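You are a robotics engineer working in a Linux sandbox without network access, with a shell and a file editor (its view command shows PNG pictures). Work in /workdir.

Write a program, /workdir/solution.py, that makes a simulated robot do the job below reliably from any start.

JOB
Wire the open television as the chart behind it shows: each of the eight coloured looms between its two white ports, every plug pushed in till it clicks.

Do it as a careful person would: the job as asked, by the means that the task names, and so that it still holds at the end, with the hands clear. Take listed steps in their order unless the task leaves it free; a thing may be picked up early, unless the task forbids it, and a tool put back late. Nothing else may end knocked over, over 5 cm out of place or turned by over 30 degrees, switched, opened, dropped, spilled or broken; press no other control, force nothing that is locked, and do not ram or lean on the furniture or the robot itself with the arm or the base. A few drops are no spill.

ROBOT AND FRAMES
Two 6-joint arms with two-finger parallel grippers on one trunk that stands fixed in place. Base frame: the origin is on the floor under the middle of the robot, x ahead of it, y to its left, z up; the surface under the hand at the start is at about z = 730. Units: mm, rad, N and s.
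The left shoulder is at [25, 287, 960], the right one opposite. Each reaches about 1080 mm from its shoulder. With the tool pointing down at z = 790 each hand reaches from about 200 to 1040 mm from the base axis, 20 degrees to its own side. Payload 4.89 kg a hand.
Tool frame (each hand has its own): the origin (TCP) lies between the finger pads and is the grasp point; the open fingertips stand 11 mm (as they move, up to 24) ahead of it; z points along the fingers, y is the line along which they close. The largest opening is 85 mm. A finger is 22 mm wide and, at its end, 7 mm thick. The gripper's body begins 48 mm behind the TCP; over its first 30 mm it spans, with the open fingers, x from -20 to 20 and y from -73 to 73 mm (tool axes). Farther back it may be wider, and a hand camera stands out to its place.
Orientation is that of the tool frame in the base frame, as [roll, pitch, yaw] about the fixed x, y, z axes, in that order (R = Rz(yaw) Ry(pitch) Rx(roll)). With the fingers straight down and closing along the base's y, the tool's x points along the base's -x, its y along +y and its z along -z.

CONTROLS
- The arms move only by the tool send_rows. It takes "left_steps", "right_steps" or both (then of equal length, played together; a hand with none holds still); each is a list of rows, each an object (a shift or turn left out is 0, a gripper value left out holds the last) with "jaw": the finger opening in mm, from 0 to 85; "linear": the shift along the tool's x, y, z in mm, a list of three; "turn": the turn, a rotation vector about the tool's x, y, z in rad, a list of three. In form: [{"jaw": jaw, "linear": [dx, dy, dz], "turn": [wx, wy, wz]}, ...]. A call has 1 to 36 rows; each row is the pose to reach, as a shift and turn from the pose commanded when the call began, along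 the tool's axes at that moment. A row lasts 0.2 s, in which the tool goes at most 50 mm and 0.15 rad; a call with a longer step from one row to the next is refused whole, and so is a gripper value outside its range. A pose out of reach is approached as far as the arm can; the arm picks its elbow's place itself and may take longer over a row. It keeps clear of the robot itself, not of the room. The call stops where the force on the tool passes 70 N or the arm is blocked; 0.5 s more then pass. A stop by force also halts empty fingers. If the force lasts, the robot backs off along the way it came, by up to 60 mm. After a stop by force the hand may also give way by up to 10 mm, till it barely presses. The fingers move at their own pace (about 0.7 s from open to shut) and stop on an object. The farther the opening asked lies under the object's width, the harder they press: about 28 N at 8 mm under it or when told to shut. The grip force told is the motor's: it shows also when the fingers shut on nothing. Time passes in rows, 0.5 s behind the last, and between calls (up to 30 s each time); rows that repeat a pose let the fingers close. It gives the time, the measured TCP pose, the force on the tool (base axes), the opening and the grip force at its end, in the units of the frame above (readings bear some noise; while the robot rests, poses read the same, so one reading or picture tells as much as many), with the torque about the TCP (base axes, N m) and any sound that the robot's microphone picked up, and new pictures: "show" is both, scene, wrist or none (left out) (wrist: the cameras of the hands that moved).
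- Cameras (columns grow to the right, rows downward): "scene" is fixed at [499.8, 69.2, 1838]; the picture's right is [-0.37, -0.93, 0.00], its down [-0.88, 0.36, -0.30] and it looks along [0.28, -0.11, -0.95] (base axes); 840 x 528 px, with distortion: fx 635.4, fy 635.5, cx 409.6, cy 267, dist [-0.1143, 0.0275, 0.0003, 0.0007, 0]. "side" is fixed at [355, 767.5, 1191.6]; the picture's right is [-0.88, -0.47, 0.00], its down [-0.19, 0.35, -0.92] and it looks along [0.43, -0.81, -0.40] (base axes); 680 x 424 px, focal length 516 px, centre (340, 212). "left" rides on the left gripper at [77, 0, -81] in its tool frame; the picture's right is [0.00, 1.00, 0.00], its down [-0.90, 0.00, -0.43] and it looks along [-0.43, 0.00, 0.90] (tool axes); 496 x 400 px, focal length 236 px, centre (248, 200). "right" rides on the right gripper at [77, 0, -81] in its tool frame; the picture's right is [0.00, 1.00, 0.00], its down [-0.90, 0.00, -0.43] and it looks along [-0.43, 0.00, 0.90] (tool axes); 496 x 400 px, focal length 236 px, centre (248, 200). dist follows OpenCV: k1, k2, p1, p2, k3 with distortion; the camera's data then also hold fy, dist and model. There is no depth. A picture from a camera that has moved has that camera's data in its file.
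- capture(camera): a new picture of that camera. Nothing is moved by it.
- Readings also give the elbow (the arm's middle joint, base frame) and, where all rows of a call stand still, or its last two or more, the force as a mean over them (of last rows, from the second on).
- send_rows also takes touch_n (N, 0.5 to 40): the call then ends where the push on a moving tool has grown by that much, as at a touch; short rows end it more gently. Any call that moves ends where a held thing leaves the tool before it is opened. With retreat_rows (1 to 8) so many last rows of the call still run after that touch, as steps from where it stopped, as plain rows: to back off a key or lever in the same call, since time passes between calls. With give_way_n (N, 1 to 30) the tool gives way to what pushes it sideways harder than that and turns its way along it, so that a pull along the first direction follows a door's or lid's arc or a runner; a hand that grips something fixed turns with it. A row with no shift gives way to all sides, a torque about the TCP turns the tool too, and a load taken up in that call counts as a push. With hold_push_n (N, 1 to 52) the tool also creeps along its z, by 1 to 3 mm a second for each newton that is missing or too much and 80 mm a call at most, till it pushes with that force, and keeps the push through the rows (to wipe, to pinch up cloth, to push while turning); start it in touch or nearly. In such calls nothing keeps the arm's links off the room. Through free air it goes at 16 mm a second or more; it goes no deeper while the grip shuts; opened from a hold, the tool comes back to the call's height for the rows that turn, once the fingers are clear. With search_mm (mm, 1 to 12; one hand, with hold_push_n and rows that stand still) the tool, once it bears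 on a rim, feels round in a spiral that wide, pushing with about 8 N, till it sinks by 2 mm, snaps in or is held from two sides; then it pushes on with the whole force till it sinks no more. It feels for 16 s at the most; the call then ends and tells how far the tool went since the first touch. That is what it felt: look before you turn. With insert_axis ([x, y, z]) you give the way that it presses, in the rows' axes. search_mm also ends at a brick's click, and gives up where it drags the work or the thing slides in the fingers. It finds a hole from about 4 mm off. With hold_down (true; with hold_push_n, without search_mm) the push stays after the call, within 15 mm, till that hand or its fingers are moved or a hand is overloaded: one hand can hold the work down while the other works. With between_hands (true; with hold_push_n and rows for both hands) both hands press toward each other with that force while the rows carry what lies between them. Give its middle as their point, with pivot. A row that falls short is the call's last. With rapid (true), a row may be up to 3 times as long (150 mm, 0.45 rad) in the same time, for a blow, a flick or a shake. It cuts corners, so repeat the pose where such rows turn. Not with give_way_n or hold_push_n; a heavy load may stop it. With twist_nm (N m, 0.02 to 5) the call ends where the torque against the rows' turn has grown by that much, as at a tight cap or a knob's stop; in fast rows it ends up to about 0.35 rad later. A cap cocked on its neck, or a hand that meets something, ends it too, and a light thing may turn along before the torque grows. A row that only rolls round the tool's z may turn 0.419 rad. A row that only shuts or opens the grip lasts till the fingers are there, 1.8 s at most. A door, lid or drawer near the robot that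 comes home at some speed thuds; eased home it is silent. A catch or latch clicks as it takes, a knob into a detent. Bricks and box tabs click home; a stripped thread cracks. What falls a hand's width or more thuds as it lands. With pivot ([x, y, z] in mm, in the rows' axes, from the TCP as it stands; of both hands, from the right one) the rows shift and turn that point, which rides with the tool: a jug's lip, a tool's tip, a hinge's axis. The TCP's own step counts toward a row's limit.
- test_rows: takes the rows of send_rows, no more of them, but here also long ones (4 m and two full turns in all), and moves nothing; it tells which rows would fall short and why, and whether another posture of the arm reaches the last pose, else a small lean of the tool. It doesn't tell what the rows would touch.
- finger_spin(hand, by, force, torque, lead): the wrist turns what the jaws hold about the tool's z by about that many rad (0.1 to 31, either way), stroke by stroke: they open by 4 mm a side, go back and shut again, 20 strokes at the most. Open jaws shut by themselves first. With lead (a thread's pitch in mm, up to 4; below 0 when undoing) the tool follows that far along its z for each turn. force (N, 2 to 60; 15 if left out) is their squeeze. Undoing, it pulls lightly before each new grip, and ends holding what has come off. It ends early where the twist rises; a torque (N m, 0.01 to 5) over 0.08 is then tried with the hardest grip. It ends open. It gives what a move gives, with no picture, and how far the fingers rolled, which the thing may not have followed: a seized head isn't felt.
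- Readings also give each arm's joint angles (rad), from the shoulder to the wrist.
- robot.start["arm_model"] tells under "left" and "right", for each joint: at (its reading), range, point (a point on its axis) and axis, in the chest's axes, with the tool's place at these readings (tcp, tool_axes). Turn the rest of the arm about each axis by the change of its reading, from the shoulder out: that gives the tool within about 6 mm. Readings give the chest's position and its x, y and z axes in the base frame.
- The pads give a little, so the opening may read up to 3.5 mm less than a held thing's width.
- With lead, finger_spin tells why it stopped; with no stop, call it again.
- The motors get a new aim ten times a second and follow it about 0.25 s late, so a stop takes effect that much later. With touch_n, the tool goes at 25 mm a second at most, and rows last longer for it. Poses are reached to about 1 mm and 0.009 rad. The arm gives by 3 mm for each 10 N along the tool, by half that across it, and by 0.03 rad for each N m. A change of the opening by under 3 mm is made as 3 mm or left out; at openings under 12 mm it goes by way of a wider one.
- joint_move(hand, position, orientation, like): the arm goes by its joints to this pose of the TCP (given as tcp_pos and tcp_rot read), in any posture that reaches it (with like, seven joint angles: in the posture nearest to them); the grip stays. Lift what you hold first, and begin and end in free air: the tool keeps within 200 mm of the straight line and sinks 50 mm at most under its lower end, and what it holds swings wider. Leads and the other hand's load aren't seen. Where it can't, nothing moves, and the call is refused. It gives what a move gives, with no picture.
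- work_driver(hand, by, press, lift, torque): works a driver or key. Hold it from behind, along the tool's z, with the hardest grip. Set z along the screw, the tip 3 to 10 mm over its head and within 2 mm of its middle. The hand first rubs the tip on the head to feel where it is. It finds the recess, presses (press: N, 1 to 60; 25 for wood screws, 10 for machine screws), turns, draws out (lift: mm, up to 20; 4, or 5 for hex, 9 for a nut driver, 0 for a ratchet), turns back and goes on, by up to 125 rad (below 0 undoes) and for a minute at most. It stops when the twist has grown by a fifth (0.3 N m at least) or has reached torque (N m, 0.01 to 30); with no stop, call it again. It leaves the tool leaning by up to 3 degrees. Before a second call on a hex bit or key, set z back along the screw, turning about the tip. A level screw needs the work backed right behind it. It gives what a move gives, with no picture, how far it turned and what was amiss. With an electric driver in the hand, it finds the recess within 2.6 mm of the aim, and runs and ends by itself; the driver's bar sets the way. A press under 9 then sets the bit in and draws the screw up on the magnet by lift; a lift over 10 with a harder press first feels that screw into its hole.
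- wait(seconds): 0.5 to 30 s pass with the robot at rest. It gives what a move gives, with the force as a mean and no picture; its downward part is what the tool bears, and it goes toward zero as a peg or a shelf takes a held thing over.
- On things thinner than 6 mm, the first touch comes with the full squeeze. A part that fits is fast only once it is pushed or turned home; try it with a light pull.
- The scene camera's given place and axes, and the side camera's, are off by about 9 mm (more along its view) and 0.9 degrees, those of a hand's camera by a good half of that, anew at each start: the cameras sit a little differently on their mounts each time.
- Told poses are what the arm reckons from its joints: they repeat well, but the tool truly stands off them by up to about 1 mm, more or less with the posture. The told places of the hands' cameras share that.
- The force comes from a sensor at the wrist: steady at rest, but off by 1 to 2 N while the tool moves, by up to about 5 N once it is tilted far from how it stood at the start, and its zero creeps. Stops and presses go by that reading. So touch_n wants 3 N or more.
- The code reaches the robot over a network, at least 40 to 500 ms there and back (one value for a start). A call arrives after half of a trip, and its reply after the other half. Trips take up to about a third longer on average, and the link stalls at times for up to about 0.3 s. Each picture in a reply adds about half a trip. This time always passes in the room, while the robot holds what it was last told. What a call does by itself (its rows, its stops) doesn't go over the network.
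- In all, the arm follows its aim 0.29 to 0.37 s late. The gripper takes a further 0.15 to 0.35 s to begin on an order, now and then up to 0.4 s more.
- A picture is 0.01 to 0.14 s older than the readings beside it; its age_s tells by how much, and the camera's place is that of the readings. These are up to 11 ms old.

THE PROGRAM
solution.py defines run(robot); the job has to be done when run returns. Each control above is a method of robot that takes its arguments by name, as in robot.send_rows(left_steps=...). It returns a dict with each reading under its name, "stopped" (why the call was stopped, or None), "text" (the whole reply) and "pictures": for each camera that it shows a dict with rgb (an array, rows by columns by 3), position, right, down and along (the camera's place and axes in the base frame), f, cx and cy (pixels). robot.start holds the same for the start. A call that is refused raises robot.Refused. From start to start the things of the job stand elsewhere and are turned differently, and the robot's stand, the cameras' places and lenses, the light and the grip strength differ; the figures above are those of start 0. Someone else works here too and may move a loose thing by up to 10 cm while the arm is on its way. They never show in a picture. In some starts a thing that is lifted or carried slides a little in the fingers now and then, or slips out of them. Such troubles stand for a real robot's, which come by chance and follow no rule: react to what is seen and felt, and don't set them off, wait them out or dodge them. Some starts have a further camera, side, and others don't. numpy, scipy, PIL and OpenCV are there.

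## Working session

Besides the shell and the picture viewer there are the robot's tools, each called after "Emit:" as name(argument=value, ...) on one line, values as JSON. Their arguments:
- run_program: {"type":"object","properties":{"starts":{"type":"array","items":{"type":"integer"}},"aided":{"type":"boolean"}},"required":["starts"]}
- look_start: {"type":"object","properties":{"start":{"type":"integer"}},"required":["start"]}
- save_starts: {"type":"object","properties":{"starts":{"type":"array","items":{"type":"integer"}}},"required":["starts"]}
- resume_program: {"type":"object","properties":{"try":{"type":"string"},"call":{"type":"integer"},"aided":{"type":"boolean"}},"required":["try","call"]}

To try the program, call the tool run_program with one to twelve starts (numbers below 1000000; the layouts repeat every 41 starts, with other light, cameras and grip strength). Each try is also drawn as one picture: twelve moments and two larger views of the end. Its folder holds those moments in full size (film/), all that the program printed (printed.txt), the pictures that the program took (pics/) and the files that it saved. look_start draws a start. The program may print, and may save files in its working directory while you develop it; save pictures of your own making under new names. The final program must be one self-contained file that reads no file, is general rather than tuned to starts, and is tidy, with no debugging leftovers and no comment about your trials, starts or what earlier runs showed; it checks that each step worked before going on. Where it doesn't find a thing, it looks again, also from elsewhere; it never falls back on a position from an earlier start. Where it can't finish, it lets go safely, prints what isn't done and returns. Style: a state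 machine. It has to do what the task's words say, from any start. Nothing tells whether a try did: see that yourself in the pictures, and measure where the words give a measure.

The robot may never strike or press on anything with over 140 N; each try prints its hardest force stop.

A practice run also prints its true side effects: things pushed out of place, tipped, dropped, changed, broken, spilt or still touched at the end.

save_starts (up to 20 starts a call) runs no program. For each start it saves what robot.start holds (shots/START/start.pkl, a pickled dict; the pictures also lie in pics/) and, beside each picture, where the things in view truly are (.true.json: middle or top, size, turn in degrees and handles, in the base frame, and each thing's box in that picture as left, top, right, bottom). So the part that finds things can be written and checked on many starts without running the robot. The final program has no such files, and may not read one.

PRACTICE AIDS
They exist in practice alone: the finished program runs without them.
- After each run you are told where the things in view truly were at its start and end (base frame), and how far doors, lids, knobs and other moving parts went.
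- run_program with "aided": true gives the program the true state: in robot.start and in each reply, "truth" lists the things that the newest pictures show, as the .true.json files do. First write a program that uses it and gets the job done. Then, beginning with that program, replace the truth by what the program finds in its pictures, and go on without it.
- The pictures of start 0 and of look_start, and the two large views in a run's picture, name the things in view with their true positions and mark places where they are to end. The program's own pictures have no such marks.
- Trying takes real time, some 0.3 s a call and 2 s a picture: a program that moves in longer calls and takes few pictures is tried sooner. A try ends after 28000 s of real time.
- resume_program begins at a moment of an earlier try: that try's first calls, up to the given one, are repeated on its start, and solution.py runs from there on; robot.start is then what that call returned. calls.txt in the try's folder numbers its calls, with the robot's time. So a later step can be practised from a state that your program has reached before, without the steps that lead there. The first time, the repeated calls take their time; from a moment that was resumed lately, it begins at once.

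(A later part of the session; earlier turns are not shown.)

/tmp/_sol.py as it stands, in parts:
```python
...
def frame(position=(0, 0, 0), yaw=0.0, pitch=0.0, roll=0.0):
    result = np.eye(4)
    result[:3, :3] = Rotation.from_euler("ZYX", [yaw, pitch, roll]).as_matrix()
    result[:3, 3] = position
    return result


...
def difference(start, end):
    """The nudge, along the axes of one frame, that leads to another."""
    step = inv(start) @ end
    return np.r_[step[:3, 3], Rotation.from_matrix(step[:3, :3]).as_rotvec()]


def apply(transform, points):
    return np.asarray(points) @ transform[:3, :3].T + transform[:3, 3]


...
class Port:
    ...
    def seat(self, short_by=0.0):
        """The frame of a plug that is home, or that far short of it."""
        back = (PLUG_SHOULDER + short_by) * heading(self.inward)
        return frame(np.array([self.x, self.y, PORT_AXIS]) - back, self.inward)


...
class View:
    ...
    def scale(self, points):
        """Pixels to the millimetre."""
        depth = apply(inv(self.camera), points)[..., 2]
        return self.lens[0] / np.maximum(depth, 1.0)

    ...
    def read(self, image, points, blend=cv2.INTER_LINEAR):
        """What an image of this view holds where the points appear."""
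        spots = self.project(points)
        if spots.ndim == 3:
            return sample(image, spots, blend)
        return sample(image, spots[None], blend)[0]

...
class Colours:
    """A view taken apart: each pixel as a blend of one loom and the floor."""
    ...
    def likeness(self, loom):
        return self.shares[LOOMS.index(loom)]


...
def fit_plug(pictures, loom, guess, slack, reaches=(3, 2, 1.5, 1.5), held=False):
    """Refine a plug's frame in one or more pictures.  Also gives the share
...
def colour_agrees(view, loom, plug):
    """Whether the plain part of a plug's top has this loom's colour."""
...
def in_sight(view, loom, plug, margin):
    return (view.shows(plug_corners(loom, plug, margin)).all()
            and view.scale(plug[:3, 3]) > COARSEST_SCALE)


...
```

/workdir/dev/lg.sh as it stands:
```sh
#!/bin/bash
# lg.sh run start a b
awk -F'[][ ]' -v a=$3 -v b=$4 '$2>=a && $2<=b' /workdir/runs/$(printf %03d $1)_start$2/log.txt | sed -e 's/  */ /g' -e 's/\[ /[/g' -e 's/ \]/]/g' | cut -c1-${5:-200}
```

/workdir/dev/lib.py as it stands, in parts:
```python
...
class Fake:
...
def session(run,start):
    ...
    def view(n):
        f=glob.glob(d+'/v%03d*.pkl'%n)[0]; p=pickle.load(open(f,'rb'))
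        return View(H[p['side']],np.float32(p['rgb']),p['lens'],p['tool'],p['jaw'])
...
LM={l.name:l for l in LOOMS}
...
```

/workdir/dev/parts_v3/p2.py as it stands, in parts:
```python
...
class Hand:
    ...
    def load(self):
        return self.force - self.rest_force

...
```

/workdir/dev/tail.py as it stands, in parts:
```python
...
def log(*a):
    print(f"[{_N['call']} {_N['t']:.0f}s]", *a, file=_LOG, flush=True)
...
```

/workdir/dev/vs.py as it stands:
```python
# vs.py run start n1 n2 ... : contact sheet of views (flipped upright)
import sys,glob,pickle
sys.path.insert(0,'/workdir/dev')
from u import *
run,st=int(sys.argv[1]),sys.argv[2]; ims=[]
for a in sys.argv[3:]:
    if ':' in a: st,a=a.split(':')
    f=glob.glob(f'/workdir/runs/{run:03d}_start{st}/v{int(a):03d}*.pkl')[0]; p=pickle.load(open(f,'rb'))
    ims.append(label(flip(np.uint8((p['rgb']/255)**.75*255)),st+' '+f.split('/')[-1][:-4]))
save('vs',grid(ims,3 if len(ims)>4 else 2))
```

View /workdir/v/vs.png

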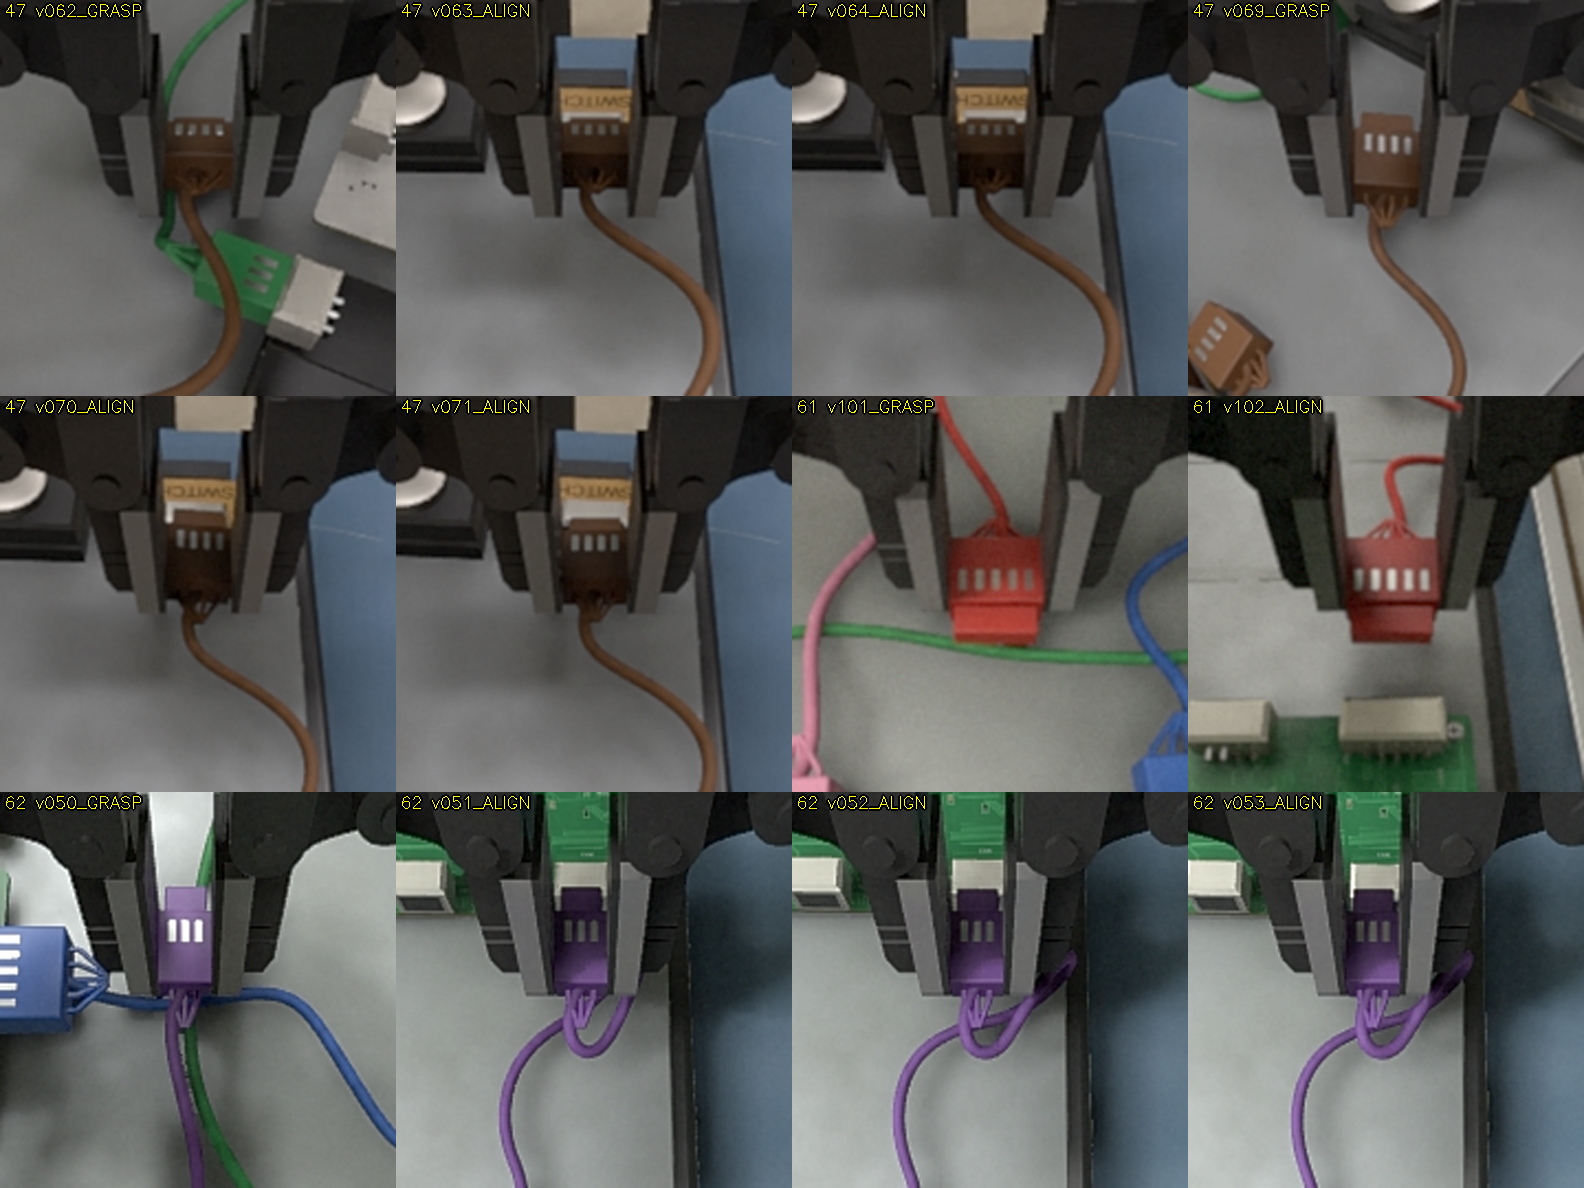

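```bash
cd /workdir/dev; ./lg.sh 26 61 334 375 200; echo; ./lg.sh 26 62 148 205 200
```

```text
[334 761s] view 98 l [20. 290. 880.]
[334 761s] plugs orange[39. -385.]1.8 orange[-149. -399.]1.7 red[-40. -1.]1.8
[334 761s] PLAN 13 
[334 761s] plan red r plug [-39.6 -0.8 765.][176.4 -0. 0.] tool[-4. -0. 0.] jaw35 b0.47 gc0.5 -> MAIN lay176 c0.5
[334 761s] INSPECT 13 
[337 769s] view 99 r [34. -7. 831.]
[339 771s] view 100 r [-60. -1. 820.]
[339 771s] measured ('[-39.1 -1.5 766.9][177. -4.3 -5.4]', 1.73, 'TRUE d[-1. 0.8 0.1] yaw177.0 tilt93')
[339 771s] plan red r plug [-39.1 -1.5 766.9][177. -4.3 0.] tool[-3. -4. 0.] jaw35 b0.47 gc0.5 -> MAIN lay177 c0.5
[339 771s] GRASP 13 
[340 774s] r 3 [-28.9 -1.8 828.] [-3.1 -4.1 -0.1] F [0.1 -0.2 -0.3] jaw 35.3 
[341 776s] r 2 touch6 [-28.5 -1.7 798.8] [-3.1 -4.1 -0.1] F [0.2 -0.1 0.4] jaw 35.3 
[342 778s] r 2 touch4 [-28.8 -2.7 788.3] [-3.1 -4.6 -0.] F [0.4 -0.2 0.4] jaw 35.3 
[343 780s] r 4 [-28.9 -2.7 788.4] [-3.1 -4.6 -0.] F [0.2 -0.2 0.6] jaw 22.4 
[344 780s] view 101 r [-29. -3. 788.]
[344 780s] held 0.5 [-0. 0.04 -0.56 0.02 -0.44 0.21] 0.3 TRUE d[4.1 0.5 -0.3] yaw176.0 tilt92
[344 780s] held 3 [-0.42 0.09 -2.28 -0.8 -6.92 -0.34] 0.37 TRUE d[3.8 0.6 1.4] yaw176.0 tilt92
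[344 780s] CARRY 13 
[345 788s] r 20 touch9 [107.6 -48.8 810.5] [89.8 0.2 -0.1] F [0.6 -1.1 -0.1] jaw 22.4 
[345 788s] ALIGN 13 
[346 788s] view 102 r [108. -49. 811.]
[346 788s] held 0.5 [-0.08 -0.15 -0.26 0.14 -0.32 0.5] 0.15 TRUE d[-0.6 5.6 -0.8] yaw269.0 tilt88
[346 788s] held 3 [-5.13 -0.01 -1.5 -0.78 17.01 -0.44] 0.4 TRUE d[-0.7 0.5 0.4] yaw269.0 tilt88
[346 788s] register [-0.33 0.1 -0.16 -0.03 -0.04 0.05] 46 0.67
[347 791s] r 7 touch6 [106.6 -46.9 791.8] [90.6 -17.1 -0.8] F [0.3 -0.2 0.5] jaw 22.1 
[348 792s] r 2 [107.1 -50.1 790.8] [90. -17.1 -0.8] F [-0.1 0.4 1.] jaw 22.1 
[348 792s] INSERT 13 
[349 797s] r 27 touch22 [106.8 -55.7 791.9] [90.3 -16. -0.8] F [-1.2 3. 0.4] jaw 22.1 the force on the tool changed by as much as was as
[350 804s] r 3 hold_22 searc2.5 [106.3 -56. 791.8] [89.9 -16.2 -2.8] F [1.9 1.3 -0.2] jaw 22.1 it sank and bears again, or is held from two sides uch: [-0.7, -0.5, 0.1]
[351 806s] r 5 touch40 [106.6 -46.3 791.1] [90. -17.3 -1.] F [-0. -0.2 0.3] jaw 22.1 
[352 807s] r 2 touch20 [106.9 -46.3 805.4] [90.2 -17.2 -0.6] F [-0.2 -0.2 0.6] jaw 22.1 
[352 807s] !! 352:INSERT>ALIGN(red)
[352 807s] ALIGN 13 
[353 807s] view 103 r [107. -46. 805.]
[353 807s] held 0.5 [-0.1 -0.06 -0.69 -0.05 -0.65 0.3] 0.3 TRUE d[-0. 1.7 -1.9] yaw270.0 tilt104
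[353 807s] held 3 [-0.84 0.1 -2.85 0.14 -2.24 0.89] 0.35 TRUE d[-0.2 1. 0.3] yaw270.0 tilt104
[353 807s] register [-0.45 0.14 -0.4 -0.07 0.04 0.01] 31 0.71
[353 807s] !! 353:ALIGN>PUT_DOWN(red)
[353 807s] PUT_DOWN 13 
[354 811s] r 3 touch15 [82.3 -3. 818.8] [90. -16.2 -0.8] F [0.1 -1.1 0.2] jaw 22.1 
[355 813s] r 2 touch8 [82.4 -3.5 788.4] [89.9 -16.4 -1.3] F [-0.7 -1. 4.1] jaw 22.1 
[355 813s] RELEASE 13 
[356 815s] r 4 [82.3 -3.3 786.9] [89.9 -16.4 -1.3] F [-0.1 0.6 0.4] jaw 28.0 
[357 816s] r 3 [81.5 -3.2 832.2] [89.9 -16.3 -1.3] F [-0.7 0. 0.1] jaw 28.0 
[357 816s] SURVEY 13 ['pan', 'pan']
[359 820s] view 104 r [0. -0. 890.]
[359 820s] plugs orange[39. -385.]1.8 orange[-149. -399.]1.7 red[69. -50.]1.5
[359 820s] PLAN 13 
[359 820s] plan red r plug [68.9 -50.3 765.][-114.3 -0. 0.] tool[-114. -10. 0.] jaw35 b0.62 gc0.2 -> MAIN lay-114 c0.2
[359 820s] INSPECT 13 
[361 825s] view 105 r [34. -126. 817.]
[363 827s] view 106 r [71. -40. 823.]
[363 827s] measured ('[68.2 -50.5 765.5][-112.9 1.2 0.7]', 1.79, 'TRUE d[-0.4 0.7 -0.5] yaw247.0 tilt87')
[363 827s] plan red r plug [68.2 -50.5 765.5][-112.9 1.2 0.] tool[67. 11. -0.] jaw35 b0.63 gc0.2 -> MAIN lay-113 c0.2
[363 827s] GRASP 13 
[364 833s] r 21 [70.9 -44.3 826.2] [44.6 8.3 0.1] F [1.3 0.2 0.2] jaw 34.7 
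[365 834s] r 4 [70.4 -44.4 826.3] [67. 10.5 0.2] F [0.2 -0.9 -0.1] jaw 34.7 
[366 836s] r 3 touch6 [71.1 -44.9 797.2] [67.1 11.1 -0.2] F [0.7 -0.9 0.1] jaw 34.7 
[367 838s] r 2 touch4 [69.9 -45.1 786.4] [67.1 11.1 -0.2] F [1.5 -0.1 -0.1] jaw 34.7 
[368 840s] r 4 [70. -45. 786.7] [67. 11. 0.3] F [1.2 -0.4 0.9] jaw 22.1 
[369 840s] view 107 r [70. -45. 787.]
[369 840s] held 0.5 [-0.15 0.09 0.06 0.05 0.89 0.15] 0.71 TRUE d[-0.9 1.3 -0.5] yaw247.0 tilt88
[369 840s] held 3 [-0.49 0.1 -0.17 0.1 1.71 0.16] 0.74 TRUE d[-1.1 1. -0.3] yaw247.0 tilt88
[369 840s] CARRY 13 
[370 844s] r 11 touch9 [107.4 -50.9 807.9] [89.8 8.8 -0.1] F [0.7 -0.4 0.4] jaw 22.1 
[370 844s] ALIGN 13 
[371 844s] view 108 r [107. -51. 808.]
[371 844s] held 0.5 [-0.43 -0.02 -0.22 -0.06 0.33 -0.05] 0.77 TRUE d[-0.6 0.1 0.2] yaw270.0 tilt90
[371 844s] held 3 [-1.03 0.01 -0.8 -0.13 0.96 -0.06] 0.77 TRUE d[-0.6 -0.5 0.8] yaw270.0 tilt90
[371 844s] register [-0.67 0.12 -0.27 -0.08 -0.07 0.13] 46 0.76
[372 846s] r 2 touch6 [107. -52.9 794.8] [89.8 8.8 -0.1] F [1.4 -0.7 0.6] jaw 22.1 
[373 847s] r 2 [107.8 -55.3 793.9] [90.3 8.3 0.] F [1.1 0.2 -0.2] jaw 22.1 
[373 847s] INSERT 13 
[374 853s] r 27 touch22 [106.9 -64. 794.5] [90.2 9.5 -0.5] F [1.2 1.1 -0.9] jaw 22.1 snap the force on the tool changed by as much as was as
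[374 853s] RELEASE 14 
[375 855s] r 4 [106.9 -64. 794.5] [90.2 9.5 -0.6] F [0.4 -0.5 -1.] jaw 28.0 

[149 405s] view 48 r [-68. 77. 818.]
[151 408s] view 49 r [-58. -14. 824.]
[151 408s] measured ('[-52. -22.3 766.5][88.9 11.1 -3.4]', 1.18, '')
[151 408s] plan purple r plug [-52. -22.3 766.5][88.9 11.1 0.] tool[89. -11. 0.] jaw20 b0.47 gc0.9 -> MAIN lay89 c0.9
[151 408s] GRASP 5 
[152 414s] r 2 [-51.9 -27.1 830.] [89.2 -11. 0.] F [-1.1 1.7 -0.7] jaw 20.4 
[153 417s] r 2 touch6 [-52. -26.4 800.3] [88.7 -11. 0.] F [-0.9 1. 0.6] jaw 20.4 
[154 418s] r 2 touch4 [-52. -26.4 791.5] [89.2 -11. 0.1] F [-1.2 1.3 1.8] jaw 20.4 
[155 421s] r 4 [-52.2 -26.3 790.7] [89.2 -11.1 0.1] F [-0.2 1.4 0.7] jaw 13.2 
[156 421s] view 50 r [-52. -26. 791.]
[156 421s] held 0.5 [-0.15 -0.17 0.48 0.1 -0.78 0.3] 0.65 
[156 421s] held 3 [-4.22 -0.23 2.73 1.04 -14.25 -0.04] 0.88 
[156 421s] CARRY 5 
[157 432s] r 25 touch9 [-10.2 -193.5 813.1] [-0.3 -14.2 -1.3] F [-0.7 1.9 -0.3] jaw 13.2 
[157 432s] ALIGN 5 
[158 432s] view 51 r [-10. -193. 813.]
[158 432s] held 0.5 [-0.23 -0.4 0.16 0.1 -0.69 -0.43] 0.45 
[158 432s] held 3 [-0.63 -0.3 1.54 1.05 -3.66 -0.36] 0.47 
[158 432s] register [0.1 -0.04 0.46 0.08 -0.07 0.07] 50 0.88
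[159 434s] r 2 touch6 [-7.7 -192.7 798.3] [0.4 -15. -0.9] F [-1. 2.1 0.1] jaw 12.9 
[160 436s] r 2 [-5.9 -193. 799.5] [0.4 -15.1 -0.9] F [-0.4 2.4 -0.4] jaw 12.9 
[160 436s] INSERT 5 
[161 440s] r 28 touch22 [-2.2 -193. 798.9] [0. -16. -1.1] F [-2.2 2.3 -0.7] jaw 12.9 the force on the tool changed by as much as was as
[162 454s] r 3 hold_22 searc2.5 [1.9 -193.7 794.9] [-0.1 -14.2 -1.7] F [-2.2 2. -1.1] jaw 12.9 it sank and bears again, or is held from two sides uch: [3.9, -0.5, -4.1]
[163 456s] r 5 touch40 [-9.1 -192.7 799.3] [0.5 -15.1 -1.2] F [0.1 2.1 -1.9] jaw 12.9 
[164 458s] r 2 touch20 [-9.3 -194. 812.2] [0.7 -15.5 -0.6] F [0. 2.7 -2.2] jaw 12.9 
[164 458s] !! 164:INSERT>ALIGN(purple)
[164 458s] ALIGN 5 
[165 458s] view 52 r [-9. -194. 812.]
[165 458s] held 0.5 [0.1 0.04 0.35 0.09 -0.24 -0.48] 0.51 
[165 458s] held 3 [-1.25 0.14 3.35 -0.16 0.17 -0.27] 0.53 
[165 458s] register [0.2 0.18 0.4 0.09 -0.12 0.19] 48 0.98
[166 460s] r 2 touch6 [-7.8 -193.2 799.6] [0.5 -15.6 -1.1] F [0. 1.6 -0.5] jaw 12.9 
[167 462s] r 2 [-5.5 -193.2 799.6] [1. -15.1 -1.2] F [-0.3 2. -0.6] jaw 12.9 
[167 462s] INSERT 5 
[168 466s] r 25 touch26 [-2. -192.8 799.4] [1.2 -16.2 -1.] F [-4. 2.1 -1.] jaw 12.9 the force on the tool changed by as much as was as
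[169 480s] r 3 hold_26 searc4 [1.6 -193.9 794.9] [0.8 -13.8 -1.2] F [-0.7 1.4 -0.2] jaw 12.9 it sank and bears again, or is held from two sides uch: [3.7, -1.2, -4.4]
[170 482s] r 5 touch40 [-8.8 -193.2 799.4] [1.3 -15.6 -0.9] F [-0.1 1.2 -1.9] jaw 12.9 
[171 484s] r 2 touch20 [-8.5 -193.2 813.2] [0.8 -15.5 -0.9] F [-0.2 2. -1.8] jaw 12.9 
[171 484s] !! 171:INSERT>ALIGN(purple)
[171 484s] ALIGN 5 
[172 484s] view 53 r [-9. -193. 813.]
[172 484s] held 0.5 [0.14 -0.12 0.36 0.11 0.13 -0.24] 0.53 
[172 484s] held 3 [-1.22 -0.07 3.1 -0.2 1.77 -0.04] 0.53 
[172 484s] register [0.12 0.17 0.54 0.15 -0.08 0.11] 50 0.92
[173 486s] r 2 touch6 [-8.4 -193.7 799.7] [1.3 -15.5 -0.9] F [-0.7 2.7 -0.9] jaw 12.9 
[174 488s] r 2 [-6.1 -192.8 799.4] [1.3 -15.5 -0.9] F [-0.4 2.3 -1.5] jaw 12.9 
[174 488s] INSERT 5 
[175 492s] r 23 touch34 [-0.6 -193. 799.3] [1.4 -17.3 -1.1] F [-1.9 2.5 -1.2] jaw 13.2 the force on the tool changed by as much as was as
[176 506s] r 3 hold_34 searc4 [2.6 -193.9 795.9] [0.1 -16.9 -1.4] F [-2. 1.3 0.] jaw 12.9 it sank and bears again, or is held from two sides uch: [3.2, -0.8, -4.1]
[177 508s] r 6 touch40 [-8.2 -192.8 799.] [1.3 -15.8 -1.] F [-0.2 1.7 -1.3] jaw 12.9 
[178 510s] r 2 touch20 [-9.1 -193.7 813.8] [1.3 -15.3 -1.] F [-0.9 2.3 -1.5] jaw 12.9 
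[178 510s] !! 178:INSERT>PUT_DOWN(purple)
[178 510s] PUT_DOWN 5 
[179 514s] r 3 touch15 [-34.2 -149.8 823.6] [1.3 -15.3 -1.] F [-0.6 2. -0.9] jaw 12.9 
[180 516s] r 2 touch8 [-33.4 -149.8 793.2] [1.3 -15.3 -1.] F [-1. 2.2 -0.6] jaw 12.9 
[180 516s] RELEASE 5 
[181 518s] r 4 [-33.2 -149.8 793.2] [1.3 -15.3 -1.] F [-0.9 2.4 -0.6] jaw 18.8 
[182 520s] r 2 [-32.8 -149.9 838.2] [1.3 -15.3 -1.] F [-0.4 2. -1.5] jaw 18.8 
[182 520s] SURVEY 5 ['pan', 'pan']
[184 522s] view 54 r [-1. 1. 890.]
[184 522s] plugs brown[70. 452.]1.8 brown[-98. 461.]1.8 red[96. 298.]1.8 red[-85. 245.]1.7 pink[151. 354.]1.8 pink[1. 240.]1.7 yellow[-138. -497.]1.7 yellow[14. -423.]1.6 orange[63. -374.]1.9 orange[-
[184 522s] PLAN 5 
[184 522s] plan purple r plug [-18.9 -152.6 765.][25. 0. -0.] tool[25. -0. -0.] jaw26 b0.70 gc0.0 -> MAIN lay25 c0.0
[184 522s] INSPECT 5 
[186 525s] view 55 r [48. -117. 832.]
[188 528s] view 56 r [-37. -157. 821.]
[188 528s] measured ('[-20.5 -150.1 769.8][21.7 4.8 -58.1]', 1.57, '')
[188 528s] !! 188:INSPECT>PLAN(purple)
[188 528s] PLAN 5 
[188 528s] plan purple r plug [-20.5 -150.1 769.8][21.7 4.8 0.] tool[22. -5. 0.] jaw26 b0.31 gc5.0 -> MAIN lay22 c5.0
[188 528s] INSPECT 5 
[190 534s] view 57 r [54. -117. 830.]
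[192 536s] view 58 r [-34. -152. 827.]
[192 536s] measured ('[-20.5 -150.1 769.4][21.3 5.3 -57.9]', 1.56, '')
[192 536s] plan purple r plug [-20.5 -150.1 769.4][21.3 5.3 -0.] tool[21. -5. -0.] jaw26 b0.31 gc5.0 -> MAIN lay21 c5.0
[192 536s] GRASP 5 
[193 542s] r 2 [-27.1 -152.8 829.5] [21.2 -5.4 0.3] F [-0.4 1. -1.2] jaw 25.2 
[194 544s] r 2 touch6 [-26.6 -152.8 799.3] [21.2 -5.6 -0.2] F [-0.3 1.5 -0.1] jaw 25.2 
[195 546s] r 2 touch4 [-26.8 -152. 789.3] [21.2 -5.1 0.1] F [0.4 1.2 0.1] jaw 25.2 
[196 548s] r 4 [-26.8 -152. 789.5] [21.2 -5.1 0.1] F [0.3 0.9 -0.1] jaw 13.2 
[196 548s] !! 196:GRASP>TURN_OVER(purple)
[196 548s] TURN_OVER 5 
[197 552s] r 9 touch15 [-35.9 -189.6 814.3] [21.4 0.3 54.3] F [0.8 1.5 -2.] jaw 13.2 
[198 554s] r 2 touch8 [-35.3 -187.8 789.9] [21. 0.1 54.4] F [1.9 2.2 2.7] jaw 13.2 
[198 554s] RELEASE 5 
[199 557s] r 4 [-35.3 -188.3 790.9] [21. -0.1 54.5] F [0.6 1.5 1.] jaw 19.3 
[200 559s] r 3 [-23. -222.6 815.] [21. -0.1 54.4] F [0.3 2.6 -1.5] jaw 19.3 
[200 559s] SURVEY 5 ['pan', 'pan']
[202 563s] view 59 r [0. -1. 890.]
[202 563s] plugs brown[70. 452.]1.8 brown[-98. 461.]1.8 red[96. 298.]1.8 red[-85. 245.]1.7 pink[151. 354.]1.8 pink[1. 240.]1.7 yellow[-138. -497.]1.7 yellow[14. -423.]1.6 orange[63. -374.]1.9 orange[-
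[202 563s] PLAN 5 
[202 563s] plan purple r plug [-38.4 -175.8 765.][26.8 0. -0.] tool[27. -10. -0.] jaw26 b0.62 gc0.2 -> MAIN lay27 c0.3
[202 563s] INSPECT 5 
[204 568s] view 60 r [36. -134. 819.]
```

```bash
cd /workdir/dev; grep -n "^\[150 " /workdir/runs/026_start47/log.txt | cut -c1-420; python vs.py 26 47 45 48 49 50 51 52 57 58 61
```

```text
185:[150 344s]     view 47 l [ 20. 290. 880.]
186:[150 344s]     plugs yellow[ 197. -496.]1.8 yellow[  32. -457.]1.6 orange[ 213. -406.]1.7 orange[  50. -313.]1.4 blue[-121. -372.]1.4 blue[  33. -264.]1.2 pink[144. 397.]1.9 pink[-44. 391.]1.7 red[-132.  366.]1.7 red[ 34. 278.]1.6 brown[-79.  20.]1.2
187:[150 344s] PLAN 5 
188:[150 344s]     plan brown l cord [-58.  101.5 762. ][-134.3    0.     0. ] tool[-134.   -0.    0.] jaw13 b0.00 gc1.0 -> [ -23.  102. -100.] lay-134 c8.2
189:[150 344s] INSPECT 5 
```

View /workdir/v/vs.png

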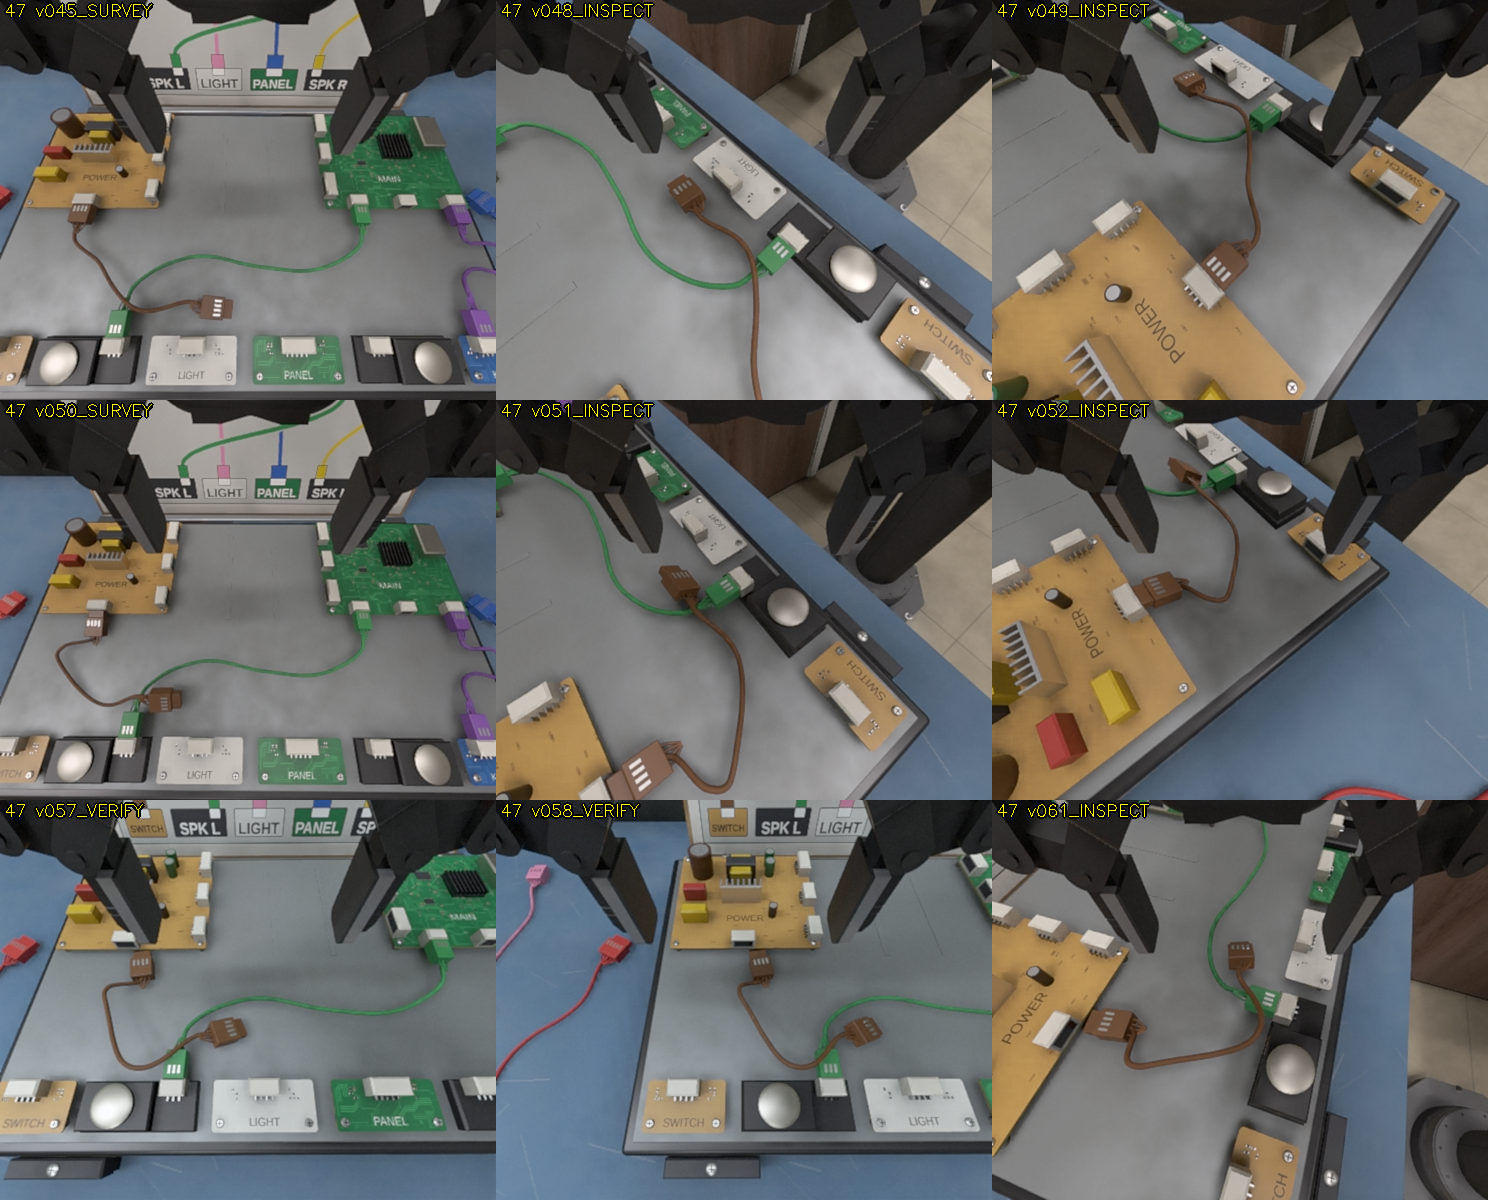

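```bash
cd /workdir/dev; cp -r parts parts_v6; cat > outstat.py <<'EOF'
from lib import *
import re
def cover(colours,loom,plug):
    face=np.dstack(np.meshgrid(np.r_[-11:-3.5:1.5],np.arange(1.5-loom.width/2,loom.width/2-1,1.5),[5.0])).reshape(-1,3) if 0 else np.array(list(itertools.product(np.r_[-11:-3.5:1.5],np.arange(1.5-loom.width/2,loom.width/2-1,1.5),[5.0])))
    return np.mean(colours.view.read(colours.likeness(loom),apply(plug,face))>0.45)
R=[]
for run in map(int,sys.argv[1:]):
  for d in sorted(glob.glob(f'/workdir/runs/{run:03d}_*')):
    st=int(d.split('start')[1]); H,view=session(run,st)
    L=open(d+'/log.txt').read().split('\n'); vs=[]; state=''; outs=[]; sets=[]
    for l in L:
        m=re.match(r'\[(\d+) (\d+)s\] +(.*)',l)
        if not m: continue
        b=m.group(3)
        if re.match(r'[A-Z_]+ \d',b) or b.startswith('END'):
            if state=='VERIFY' and outs: sets.append((vs,outs))
            state=b.split()[0]; vs=[]; outs=[]
        if b.startswith('view'): vs.append(int(b.split()[1]))
        if b.startswith('out'): w=b.split(); outs.append((w[1],' '.join(w[2:-1]),float(w[-1])))
    for vs,outs in sets:
        P=[Colours(view(n)) for n in vs]
        for ln,pn,val in outs:
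            loom=LM[ln]; port=[p for p in loom.ports if p.name==pn][0]; seat=port.seat(); res=[]
            for n,c in zip(vs,P):
                if in_sight(c.view,loom,seat,0) and c.view.scale(seat[:3,3])>1.05:
                    plug,met=fit_plug([c],loom,seat,[3,0.4,0.2,0.02,0.02,0.05],(6,4,2,1.5))
                    res.append((n,round(float(c.view.scale(seat[:3,3])),2),round(met,2),round(float(cover(c,loom,plug)),2),bool(colour_agrees(c.view,loom,plug)),difference(seat,plug)[:2].round(1)))
            R.append((run,st,ln,pn,val,res))
pickle.dump(R,open('/tmp/outstat.pkl','wb'))
EOF
time python outstat.py 18 26 20; python - <<'EOF'
import pickle,numpy as np
R=pickle.load(open('/tmp/outstat.pkl','rb')); print(len(R))
best=[max([r[2] for r in x[5]],default=-1) for x in R]
print(np.histogram(best,[-2,0,.2,.3,.35,.4,.45,.5,.6,.7,1])[0])
for i in np.argsort(best)[:26]: print(R[i])
print()
for x in R:
    if abs(x[4])>1.0: print(x)
EOF
```

```text
573
[  0   1   2   0   0   4   5  73 244 244]
(20, 48, 'orange', 'MAIN', inf, [(201, 1.31, np.float64(0.14), 0.34, False, array([ 0.1, -0.2])), (202, 1.35, np.float64(0.17), 0.28, False, array([-0.6,  0.3]))])
(26, 47, 'brown', 'POWER', -0.72, [(56, 1.62, np.float64(0.19), 0.0, True, array([-0.5, -0.4])), (58, 1.23, np.float64(0.21), 0.28, True, array([ 0.7, -0.1]))])
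(26, 47, 'brown', 'POWER', -0.74, [(137, 1.61, np.float64(0.22), 0.58, True, array([-0.5, -0.1])), (139, 1.24, np.float64(0.22), 0.74, True, array([0.7, 0.2]))])
(20, 123, 'brown', 'SWITCH', 0.06, [(193, 1.62, np.float64(0.44), 1.0, True, array([-0.1,  0.2]))])
(20, 46, 'brown', 'SWITCH', -0.17, [(176, 1.6, np.float64(0.44), 1.0, True, array([0.1, 0.1])), (177, 1.61, np.float64(0.41), 1.0, True, array([ 0.2, -0.5]))])
(18, 36, 'brown', 'SWITCH', 0.22, [(125, 1.54, np.float64(0.44), 1.0, True, array([-0.2, -0.5])), (126, 1.57, np.float64(0.35), 1.0, True, array([-0.5, -0.4]))])
(20, 79, 'brown', 'SWITCH', 0.07, [(167, 1.49, np.float64(0.37), 1.0, True, array([-0.1, -0.5])), (168, 1.52, np.float64(0.44), 1.0, True, array([-0.3, -0.5]))])
(26, 61, 'blue', 'PANEL', 0.1, [(122, 1.58, np.float64(0.4), 1.0, True, array([-0.3,  0.2])), (123, 1.58, np.float64(0.47), 1.0, True, array([-0.1,  0.5])), (126, 1.59, np.float64(0.45), 1.0, True, array([-0.1,  0.2]))])
(18, 63, 'brown', 'SWITCH', 0.04, [(118, 1.71, np.float64(0.47), 1.0, True, array([-0., -0.]))])
(18, 24, 'brown', 'SWITCH', -0.44, [(119, 1.62, np.float64(0.47), 1.0, True, array([ 0.4, -0.2]))])
(26, 60, 'blue', 'PANEL', 0.19, [(113, 1.56, np.float64(0.48), 1.0, True, array([-0.2,  0.5])), (114, 1.56, np.float64(0.48), 1.0, True, array([-0.3,  0.6])), (117, 1.57, np.float64(0.47), 1.0, True, array([-0.2,  0.4]))])
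(26, 47, 'green', 'SPK L', -0.18, [(57, 1.56, np.float64(0.46), 0.71, True, array([0.1, 0.4])), (58, 1.56, np.float64(0.49), 0.66, True, array([0.2, 0.2]))])
(26, 60, 'purple', 'MAIN', -0.4, [(113, 1.23, np.float64(0.5), 1.0, True, array([-0.5, -0.1])), (114, 1.24, np.float64(0.42), 1.0, True, array([ 0.4, -0.1]))])
(26, 45, 'red', 'POWER', -0.17, [(128, 1.23, np.float64(0.5), 1.0, True, array([ 0.2, -0.1])), (129, 1.23, np.float64(0.5), 1.0, True, array([-0. , -0.1]))])
(20, 48, 'yellow', 'SPK R', 0.18, [(199, 1.48, np.float64(0.51), 1.0, True, array([-0.4,  0.5])), (200, 1.48, np.float64(0.43), 1.0, True, array([-0.2,  0.2])), (203, 1.49, np.float64(0.51), 1.0, True, array([-0.5, -0.2]))])
(26, 47, 'brown', 'SWITCH', -0.1, [(138, 1.56, np.float64(0.52), 1.0, True, array([-0.5, -0.4])), (139, 1.57, np.float64(0.41), 1.0, True, array([0.1, 0.2]))])
(20, 46, 'green', 'SPK L', 0.2, [(176, 1.6, np.float64(0.52), 1.0, True, array([-0.3, -0.2])), (177, 1.61, np.float64(0.47), 1.0, True, array([-0.2, -0.7]))])
(20, 48, 'brown', 'SWITCH', -0.18, [(203, 1.46, np.float64(0.46), 1.0, True, array([ 0.2, -0.1])), (204, 1.47, np.float64(0.53), 1.0, True, array([-0.3,  0.5]))])
(18, 57, 'brown', 'SWITCH', 0.35, [(126, 1.62, np.float64(0.53), 1.0, True, array([-0.4,  0.2]))])
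(26, 66, 'brown', 'SWITCH', 0.83, [(130, 1.61, np.float64(0.53), 1.0, True, array([-0.8,  0.2]))])
(20, 48, 'green', 'SPK L', 0.31, [(232, 1.47, np.float64(0.45), 1.0, True, array([-0.4,  0.1])), (235, 1.48, np.float64(0.52), 1.0, True, array([-0.3,  0.5])), (236, 1.48, np.float64(0.53), 1.0, True, array([-0.4, -0.1]))])
(20, 48, 'purple', 'KEYS', -0.44, [(231, 1.47, np.float64(0.53), 1.0, True, array([-0.1,  0.7])), (232, 1.48, np.float64(0.41), 1.0, True, array([ 0.4, -0.1]))])
(20, 48, 'blue', 'PANEL', -0.08, [(231, 1.46, np.float64(0.49), 1.0, True, array([0.1, 0.6])), (232, 1.48, np.float64(0.53), 1.0, True, array([-0.2, -0. ])), (235, 1.49, np.float64(0.53), 1.0, True, array([-0.1,  0.1]))])
(20, 48, 'yellow', 'SPK R', 0.01, [(231, 1.47, np.float64(0.54), 1.0, True, array([-0.1,  0.6])), (232, 1.48, np.float64(0.5), 1.0, True, array([-0. , -0.2])), (235, 1.49, np.float64(0.53), 1.0, True, array([-0.3, -0.3]))])
(26, 59, 'red', 'POWER', 0.36, [(115, 1.22, np.float64(0.54), 1.0, True, array([-0.4, -0.3])), (116, 1.22, np.float64(0.4), 1.0, True, array([-0.4, -0.7]))])
(20, 48, 'purple', 'MAIN', -0.03, [(199, 1.18, np.float64(0.54), 1.0, True, array([-0.1, -0.1])), (200, 1.17, np.float64(0.41), 1.0, True, array([ 0., -0.])), (201, 1.55, np.float64(0.51), 1.0, True, array([-0.3,  0.1]))])

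(18, 27, 'orange', 'POWER', -1.03, [(121, 1.43, np.float64(0.71), 1.0, True, array([-0.3,  0.1])), (122, 1.43, np.float64(0.67), 1.0, True, array([0.5, 0.2])), (123, 1.12, np.float64(0.65), 1.0, True, array([1. , 0.6])), (124, 1.12, np.float64(0.61), 1.0, True, array([0.2, 0.8]))])
(18, 36, 'green', 'SPK L', 1.15, [(125, 1.56, np.float64(0.59), 1.0, True, array([-1.1, -0. ])), (126, 1.58, np.float64(0.71), 1.0, True, array([-1.3, -0.3]))])
(18, 36, 'brown', 'POWER', -1.17, [(124, 1.62, np.float64(0.64), 1.0, True, array([ 0.8, -0.1])), (126, 1.24, np.float64(0.53), 1.0, True, array([1.2, 0.2]))])
(18, 36, 'pink', 'POWER', -1.08, [(124, 1.54, np.float64(0.7), 1.0, True, array([-0.4, -1.3])), (125, 1.17, np.float64(0.7), 1.0, True, array([ 1.1, -0.8]))])
(26, 45, 'pink', 'POWER', -1.4, [(128, 1.51, np.float64(0.73), 1.0, True, array([-0.1, -0.3])), (129, 1.51, np.float64(0.63), 1.0, True, array([-0.1, -0.6])), (130, 1.15, np.float64(0.66), 1.0, True, array([ 1.4, -0.2]))])
(26, 45, 'orange', 'POWER', -1.46, [(128, 1.36, np.float64(0.71), 1.0, True, array([-0.1,  0.3])), (129, 1.36, np.float64(0.72), 1.0, True, array([0. , 0.2])), (130, 1.06, np.float64(0.74), 1.0, True, array([1.5, 0.1])), (131, 1.07, np.float64(0.61), 1.0, True, array([0.6, 0.4]))])
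(26, 49, 'red', 'MAIN', -1.46, [(119, 1.22, np.float64(0.73), 1.0, True, array([1.3, 0.1])), (120, 1.23, np.float64(0.73), 1.0, True, array([1.5, 0.2]))])
(26, 49, 'orange', 'MAIN', -1.53, [(118, 1.05, np.float64(0.72), 1.0, True, array([1.3, 0.8])), (119, 1.34, np.float64(0.7), 1.0, True, array([1.4, 0.1])), (120, 1.34, np.float64(0.74), 1.0, True, array([1.5, 0.1]))])
(26, 49, 'blue', 'MAIN', -1.54, [(118, 1.14, np.float64(0.67), 1.0, True, array([1.3, 0.5])), (119, 1.48, np.float64(0.7), 1.0, True, array([ 1.4, -0.1])), (120, 1.48, np.float64(0.76), 1.0, True, array([1.5, 0. ]))])
(26, 51, 'pink', 'POWER', -1.04, [(169, 1.54, np.float64(0.61), 1.0, True, array([-0.2, -0.3])), (170, 1.17, np.float64(0.63), 1.0, True, array([ 1., -0.]))])
(26, 51, 'orange', 'POWER', -1.23, [(168, 1.38, np.float64(0.74), 1.0, True, array([0.5, 0.2])), (169, 1.38, np.float64(0.71), 1.0, True, array([ 0.1, -0.2])), (170, 1.07, np.float64(0.73), 1.0, True, array([ 1.2, -0.5]))])
(20, 123, 'yellow', 'SPK R', 1.16, [(188, 1.62, np.float64(0.71), 1.0, True, array([-1.2,  0.5])), (189, 1.62, np.float64(0.5), 1.0, True, array([-1.2,  0.2]))])
(20, 48, 'orange', 'MAIN', inf, [(201, 1.31, np.float64(0.14), 0.34, False, array([ 0.1, -0.2])), (202, 1.35, np.float64(0.17), 0.28, False, array([-0.6,  0.3]))])
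(20, 52, 'green', 'SPK L', 1.06, [(203, 1.54, np.float64(0.58), 1.0, True, array([-1.1, -0.2])), (204, 1.56, np.float64(0.54), 1.0, True, array([-1.4, -0.2]))])
(20, 52, 'pink', 'POWER', -1.43, [(201, 1.5, np.float64(0.76), 1.0, True, array([ 0.2, -0.4])), (202, 1.56, np.float64(0.56), 1.0, True, array([ 0. , -0.7])), (203, 1.17, np.float64(0.61), 1.0, True, array([ 1.4, -0.5]))])
(20, 52, 'orange', 'POWER', -1.47, [(201, 1.35, np.float64(0.75), 1.0, True, array([ 0.3, -0.2])), (202, 1.38, np.float64(0.66), 1.0, True, array([ 0.3, -0.5])), (203, 1.08, np.float64(0.68), 1.0, True, array([ 1.5, -0.3]))])
(20, 55, 'pink', 'POWER', -1.24, [(164, 1.61, np.float64(0.63), 1.0, True, array([0.1, 0.2])), (165, 1.16, np.float64(0.7), 1.0, True, array([ 1.2, -0.6]))])
(20, 55, 'orange', 'POWER', -1.13, [(163, 1.38, np.float64(0.72), 1.0, True, array([0., 0.])), (164, 1.41, np.float64(0.62), 1.0, True, array([ 0.2, -0.2])), (165, 1.07, np.float64(0.7), 1.0, True, array([ 1.1, -0.8]))])
real	0m47.305s
user	0m46.423s
sys	0m0.456s
```

```bash
cd /workdir/dev; cat > heldset.py <<'EOF'
from lib import *
import re
S=[]
def nums(s): return np.array(s.split(),float)
for run in (16,18,20,26):
  for d in sorted(glob.glob(f'/workdir/runs/{run:03d}_*')):
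    st=int(d.split('start')[1]); state=''; cur=None
    for l in open(d+'/log.txt'):
        m=re.match(r'\[(\d+) (\d+)s\] +(.*)',l)
        if not m: continue
        b=m.group(3)
        if re.match(r'[A-Z_]+ \d',b):
            if state=='INSERT' and cur: cur['res'].append(b.split()[0]=='RELEASE')
            state=b.split()[0]
        if b.startswith('plan'):
            x=re.findall(r'\[(.*?)\]',b); loom=b.split()[1]; piece=frame(nums(x[0]),*np.radians(nums(x[1])))
        if b.startswith('view') and state=='GRASP':
            cur=dict(run=run,st=st,loom=loom,piece=piece,views=[int(b.split()[1])],res=[]); S.append(cur)
        if b.startswith('view') and state=='ALIGN': cur['views'].append(int(b.split()[1]))
pickle.dump(S,open('heldset.pkl','wb')); print(len(S))
EOF
python heldset.py; python - <<'EOF'
import pickle,glob
for n in (62,63,70):
    p=pickle.load(open(glob.glob('/workdir/runs/026_start47/v%03d*'%n)[0],'rb')); print([t for t in p['truth'] if 'brown' in t['name']])
EOF
```

```text
812
[{'name': 'brown loom', 'centre': [722.0, 59.0, 778.0], 'corners': [[749.0, 89.0, 777.0], [692.0, 49.0, 784.0], [716.0, 8.0, 773.0], [766.0, 69.0, 765.0]], 'top_z': 785.0}, {'name': 'brown plug', 'centre': [720.0, -1.0, 768.0], 'size': [17.0, 10.0, 25.0], 'yaw': -157.0, 'tilt': 66, 'foot_top_z': [758.0, 778.0]}, {'name': 'brown plug', 'centre': [777.0, 71.0, 765.0], 'size': [17.0, 10.0, 25.0], 'yaw': -79.0, 'tilt': 90, 'foot_top_z': [760.0, 771.0]}]
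[{'name': 'brown loom', 'centre': [769.0, 121.0, 798.0], 'corners': [[754.0, 143.0, 809.0], [714.0, 122.0, 797.0], [800.0, 97.0, 784.0], [804.0, 105.0, 791.0]], 'top_z': 810.0}, {'name': 'brown plug', 'centre': [703.0, 122.0, 793.0], 'size': [17.0, 10.0, 25.0], 'yaw': 90.0, 'tilt': 67, 'foot_top_z': [783.0, 802.0]}, {'name': 'brown plug', 'centre': [784.0, 80.0, 768.0], 'size': [17.0, 10.0, 25.0], 'yaw': -176.0, 'tilt': 68, 'foot_top_z': [758.0, 777.0]}]
[{'name': 'brown loom', 'centre': [769.0, 125.0, 779.0], 'corners': [[756.0, 149.0, 783.0], [716.0, 123.0, 787.0], [782.0, 90.0, 765.0], [804.0, 110.0, 775.0]], 'top_z': 787.0}, {'name': 'brown plug', 'centre': [704.0, 123.0, 787.0], 'size': [17.0, 10.0, 25.0], 'yaw': 91.0, 'tilt': 90, 'foot_top_z': [782.0, 793.0]}, {'name': 'brown plug', 'centre': [784.0, 79.0, 765.0], 'size': [17.0, 10.0, 25.0], 'yaw': -172.0, 'tilt': 90, 'foot_top_z': [760.0, 770.0]}]
```

```bash
cd /workdir/dev; cat > heldcache.py <<'EOF'
from lib import *
import os,zlib
S=pickle.load(open('heldset.pkl','rb')); part=int(sys.argv[1]); os.makedirs('/tmp/hc',exist_ok=True); last=None
for i,c in enumerate(S):
    if (c['st']+c['run'])%2!=part: continue
    if last!=(c['run'],c['st']): H,view=session(c['run'],c['st']); last=(c['run'],c['st'])
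    out=[]
    for n in c['views']:
        v=view(n); col=Colours(v); p=pickle.load(open(glob.glob(f"/workdir/runs/{c['run']:03d}_start{c['st']}/v{n:03d}*")[0],'rb'))
        out.append(dict(like=np.uint8(col.likeness(LM[c['loom']])*255),truth=[t for t in p['truth'] if t['name']==c['loom']+' plug']))
    open(f'/tmp/hc/{i}.pk','wb').write(zlib.compress(pickle.dumps(out),1))
EOF
export OMP_NUM_THREADS=1; (python heldcache.py 0 & python heldcache.py 1; wait); ls /tmp/hc | wc -l
```

```text
812
```

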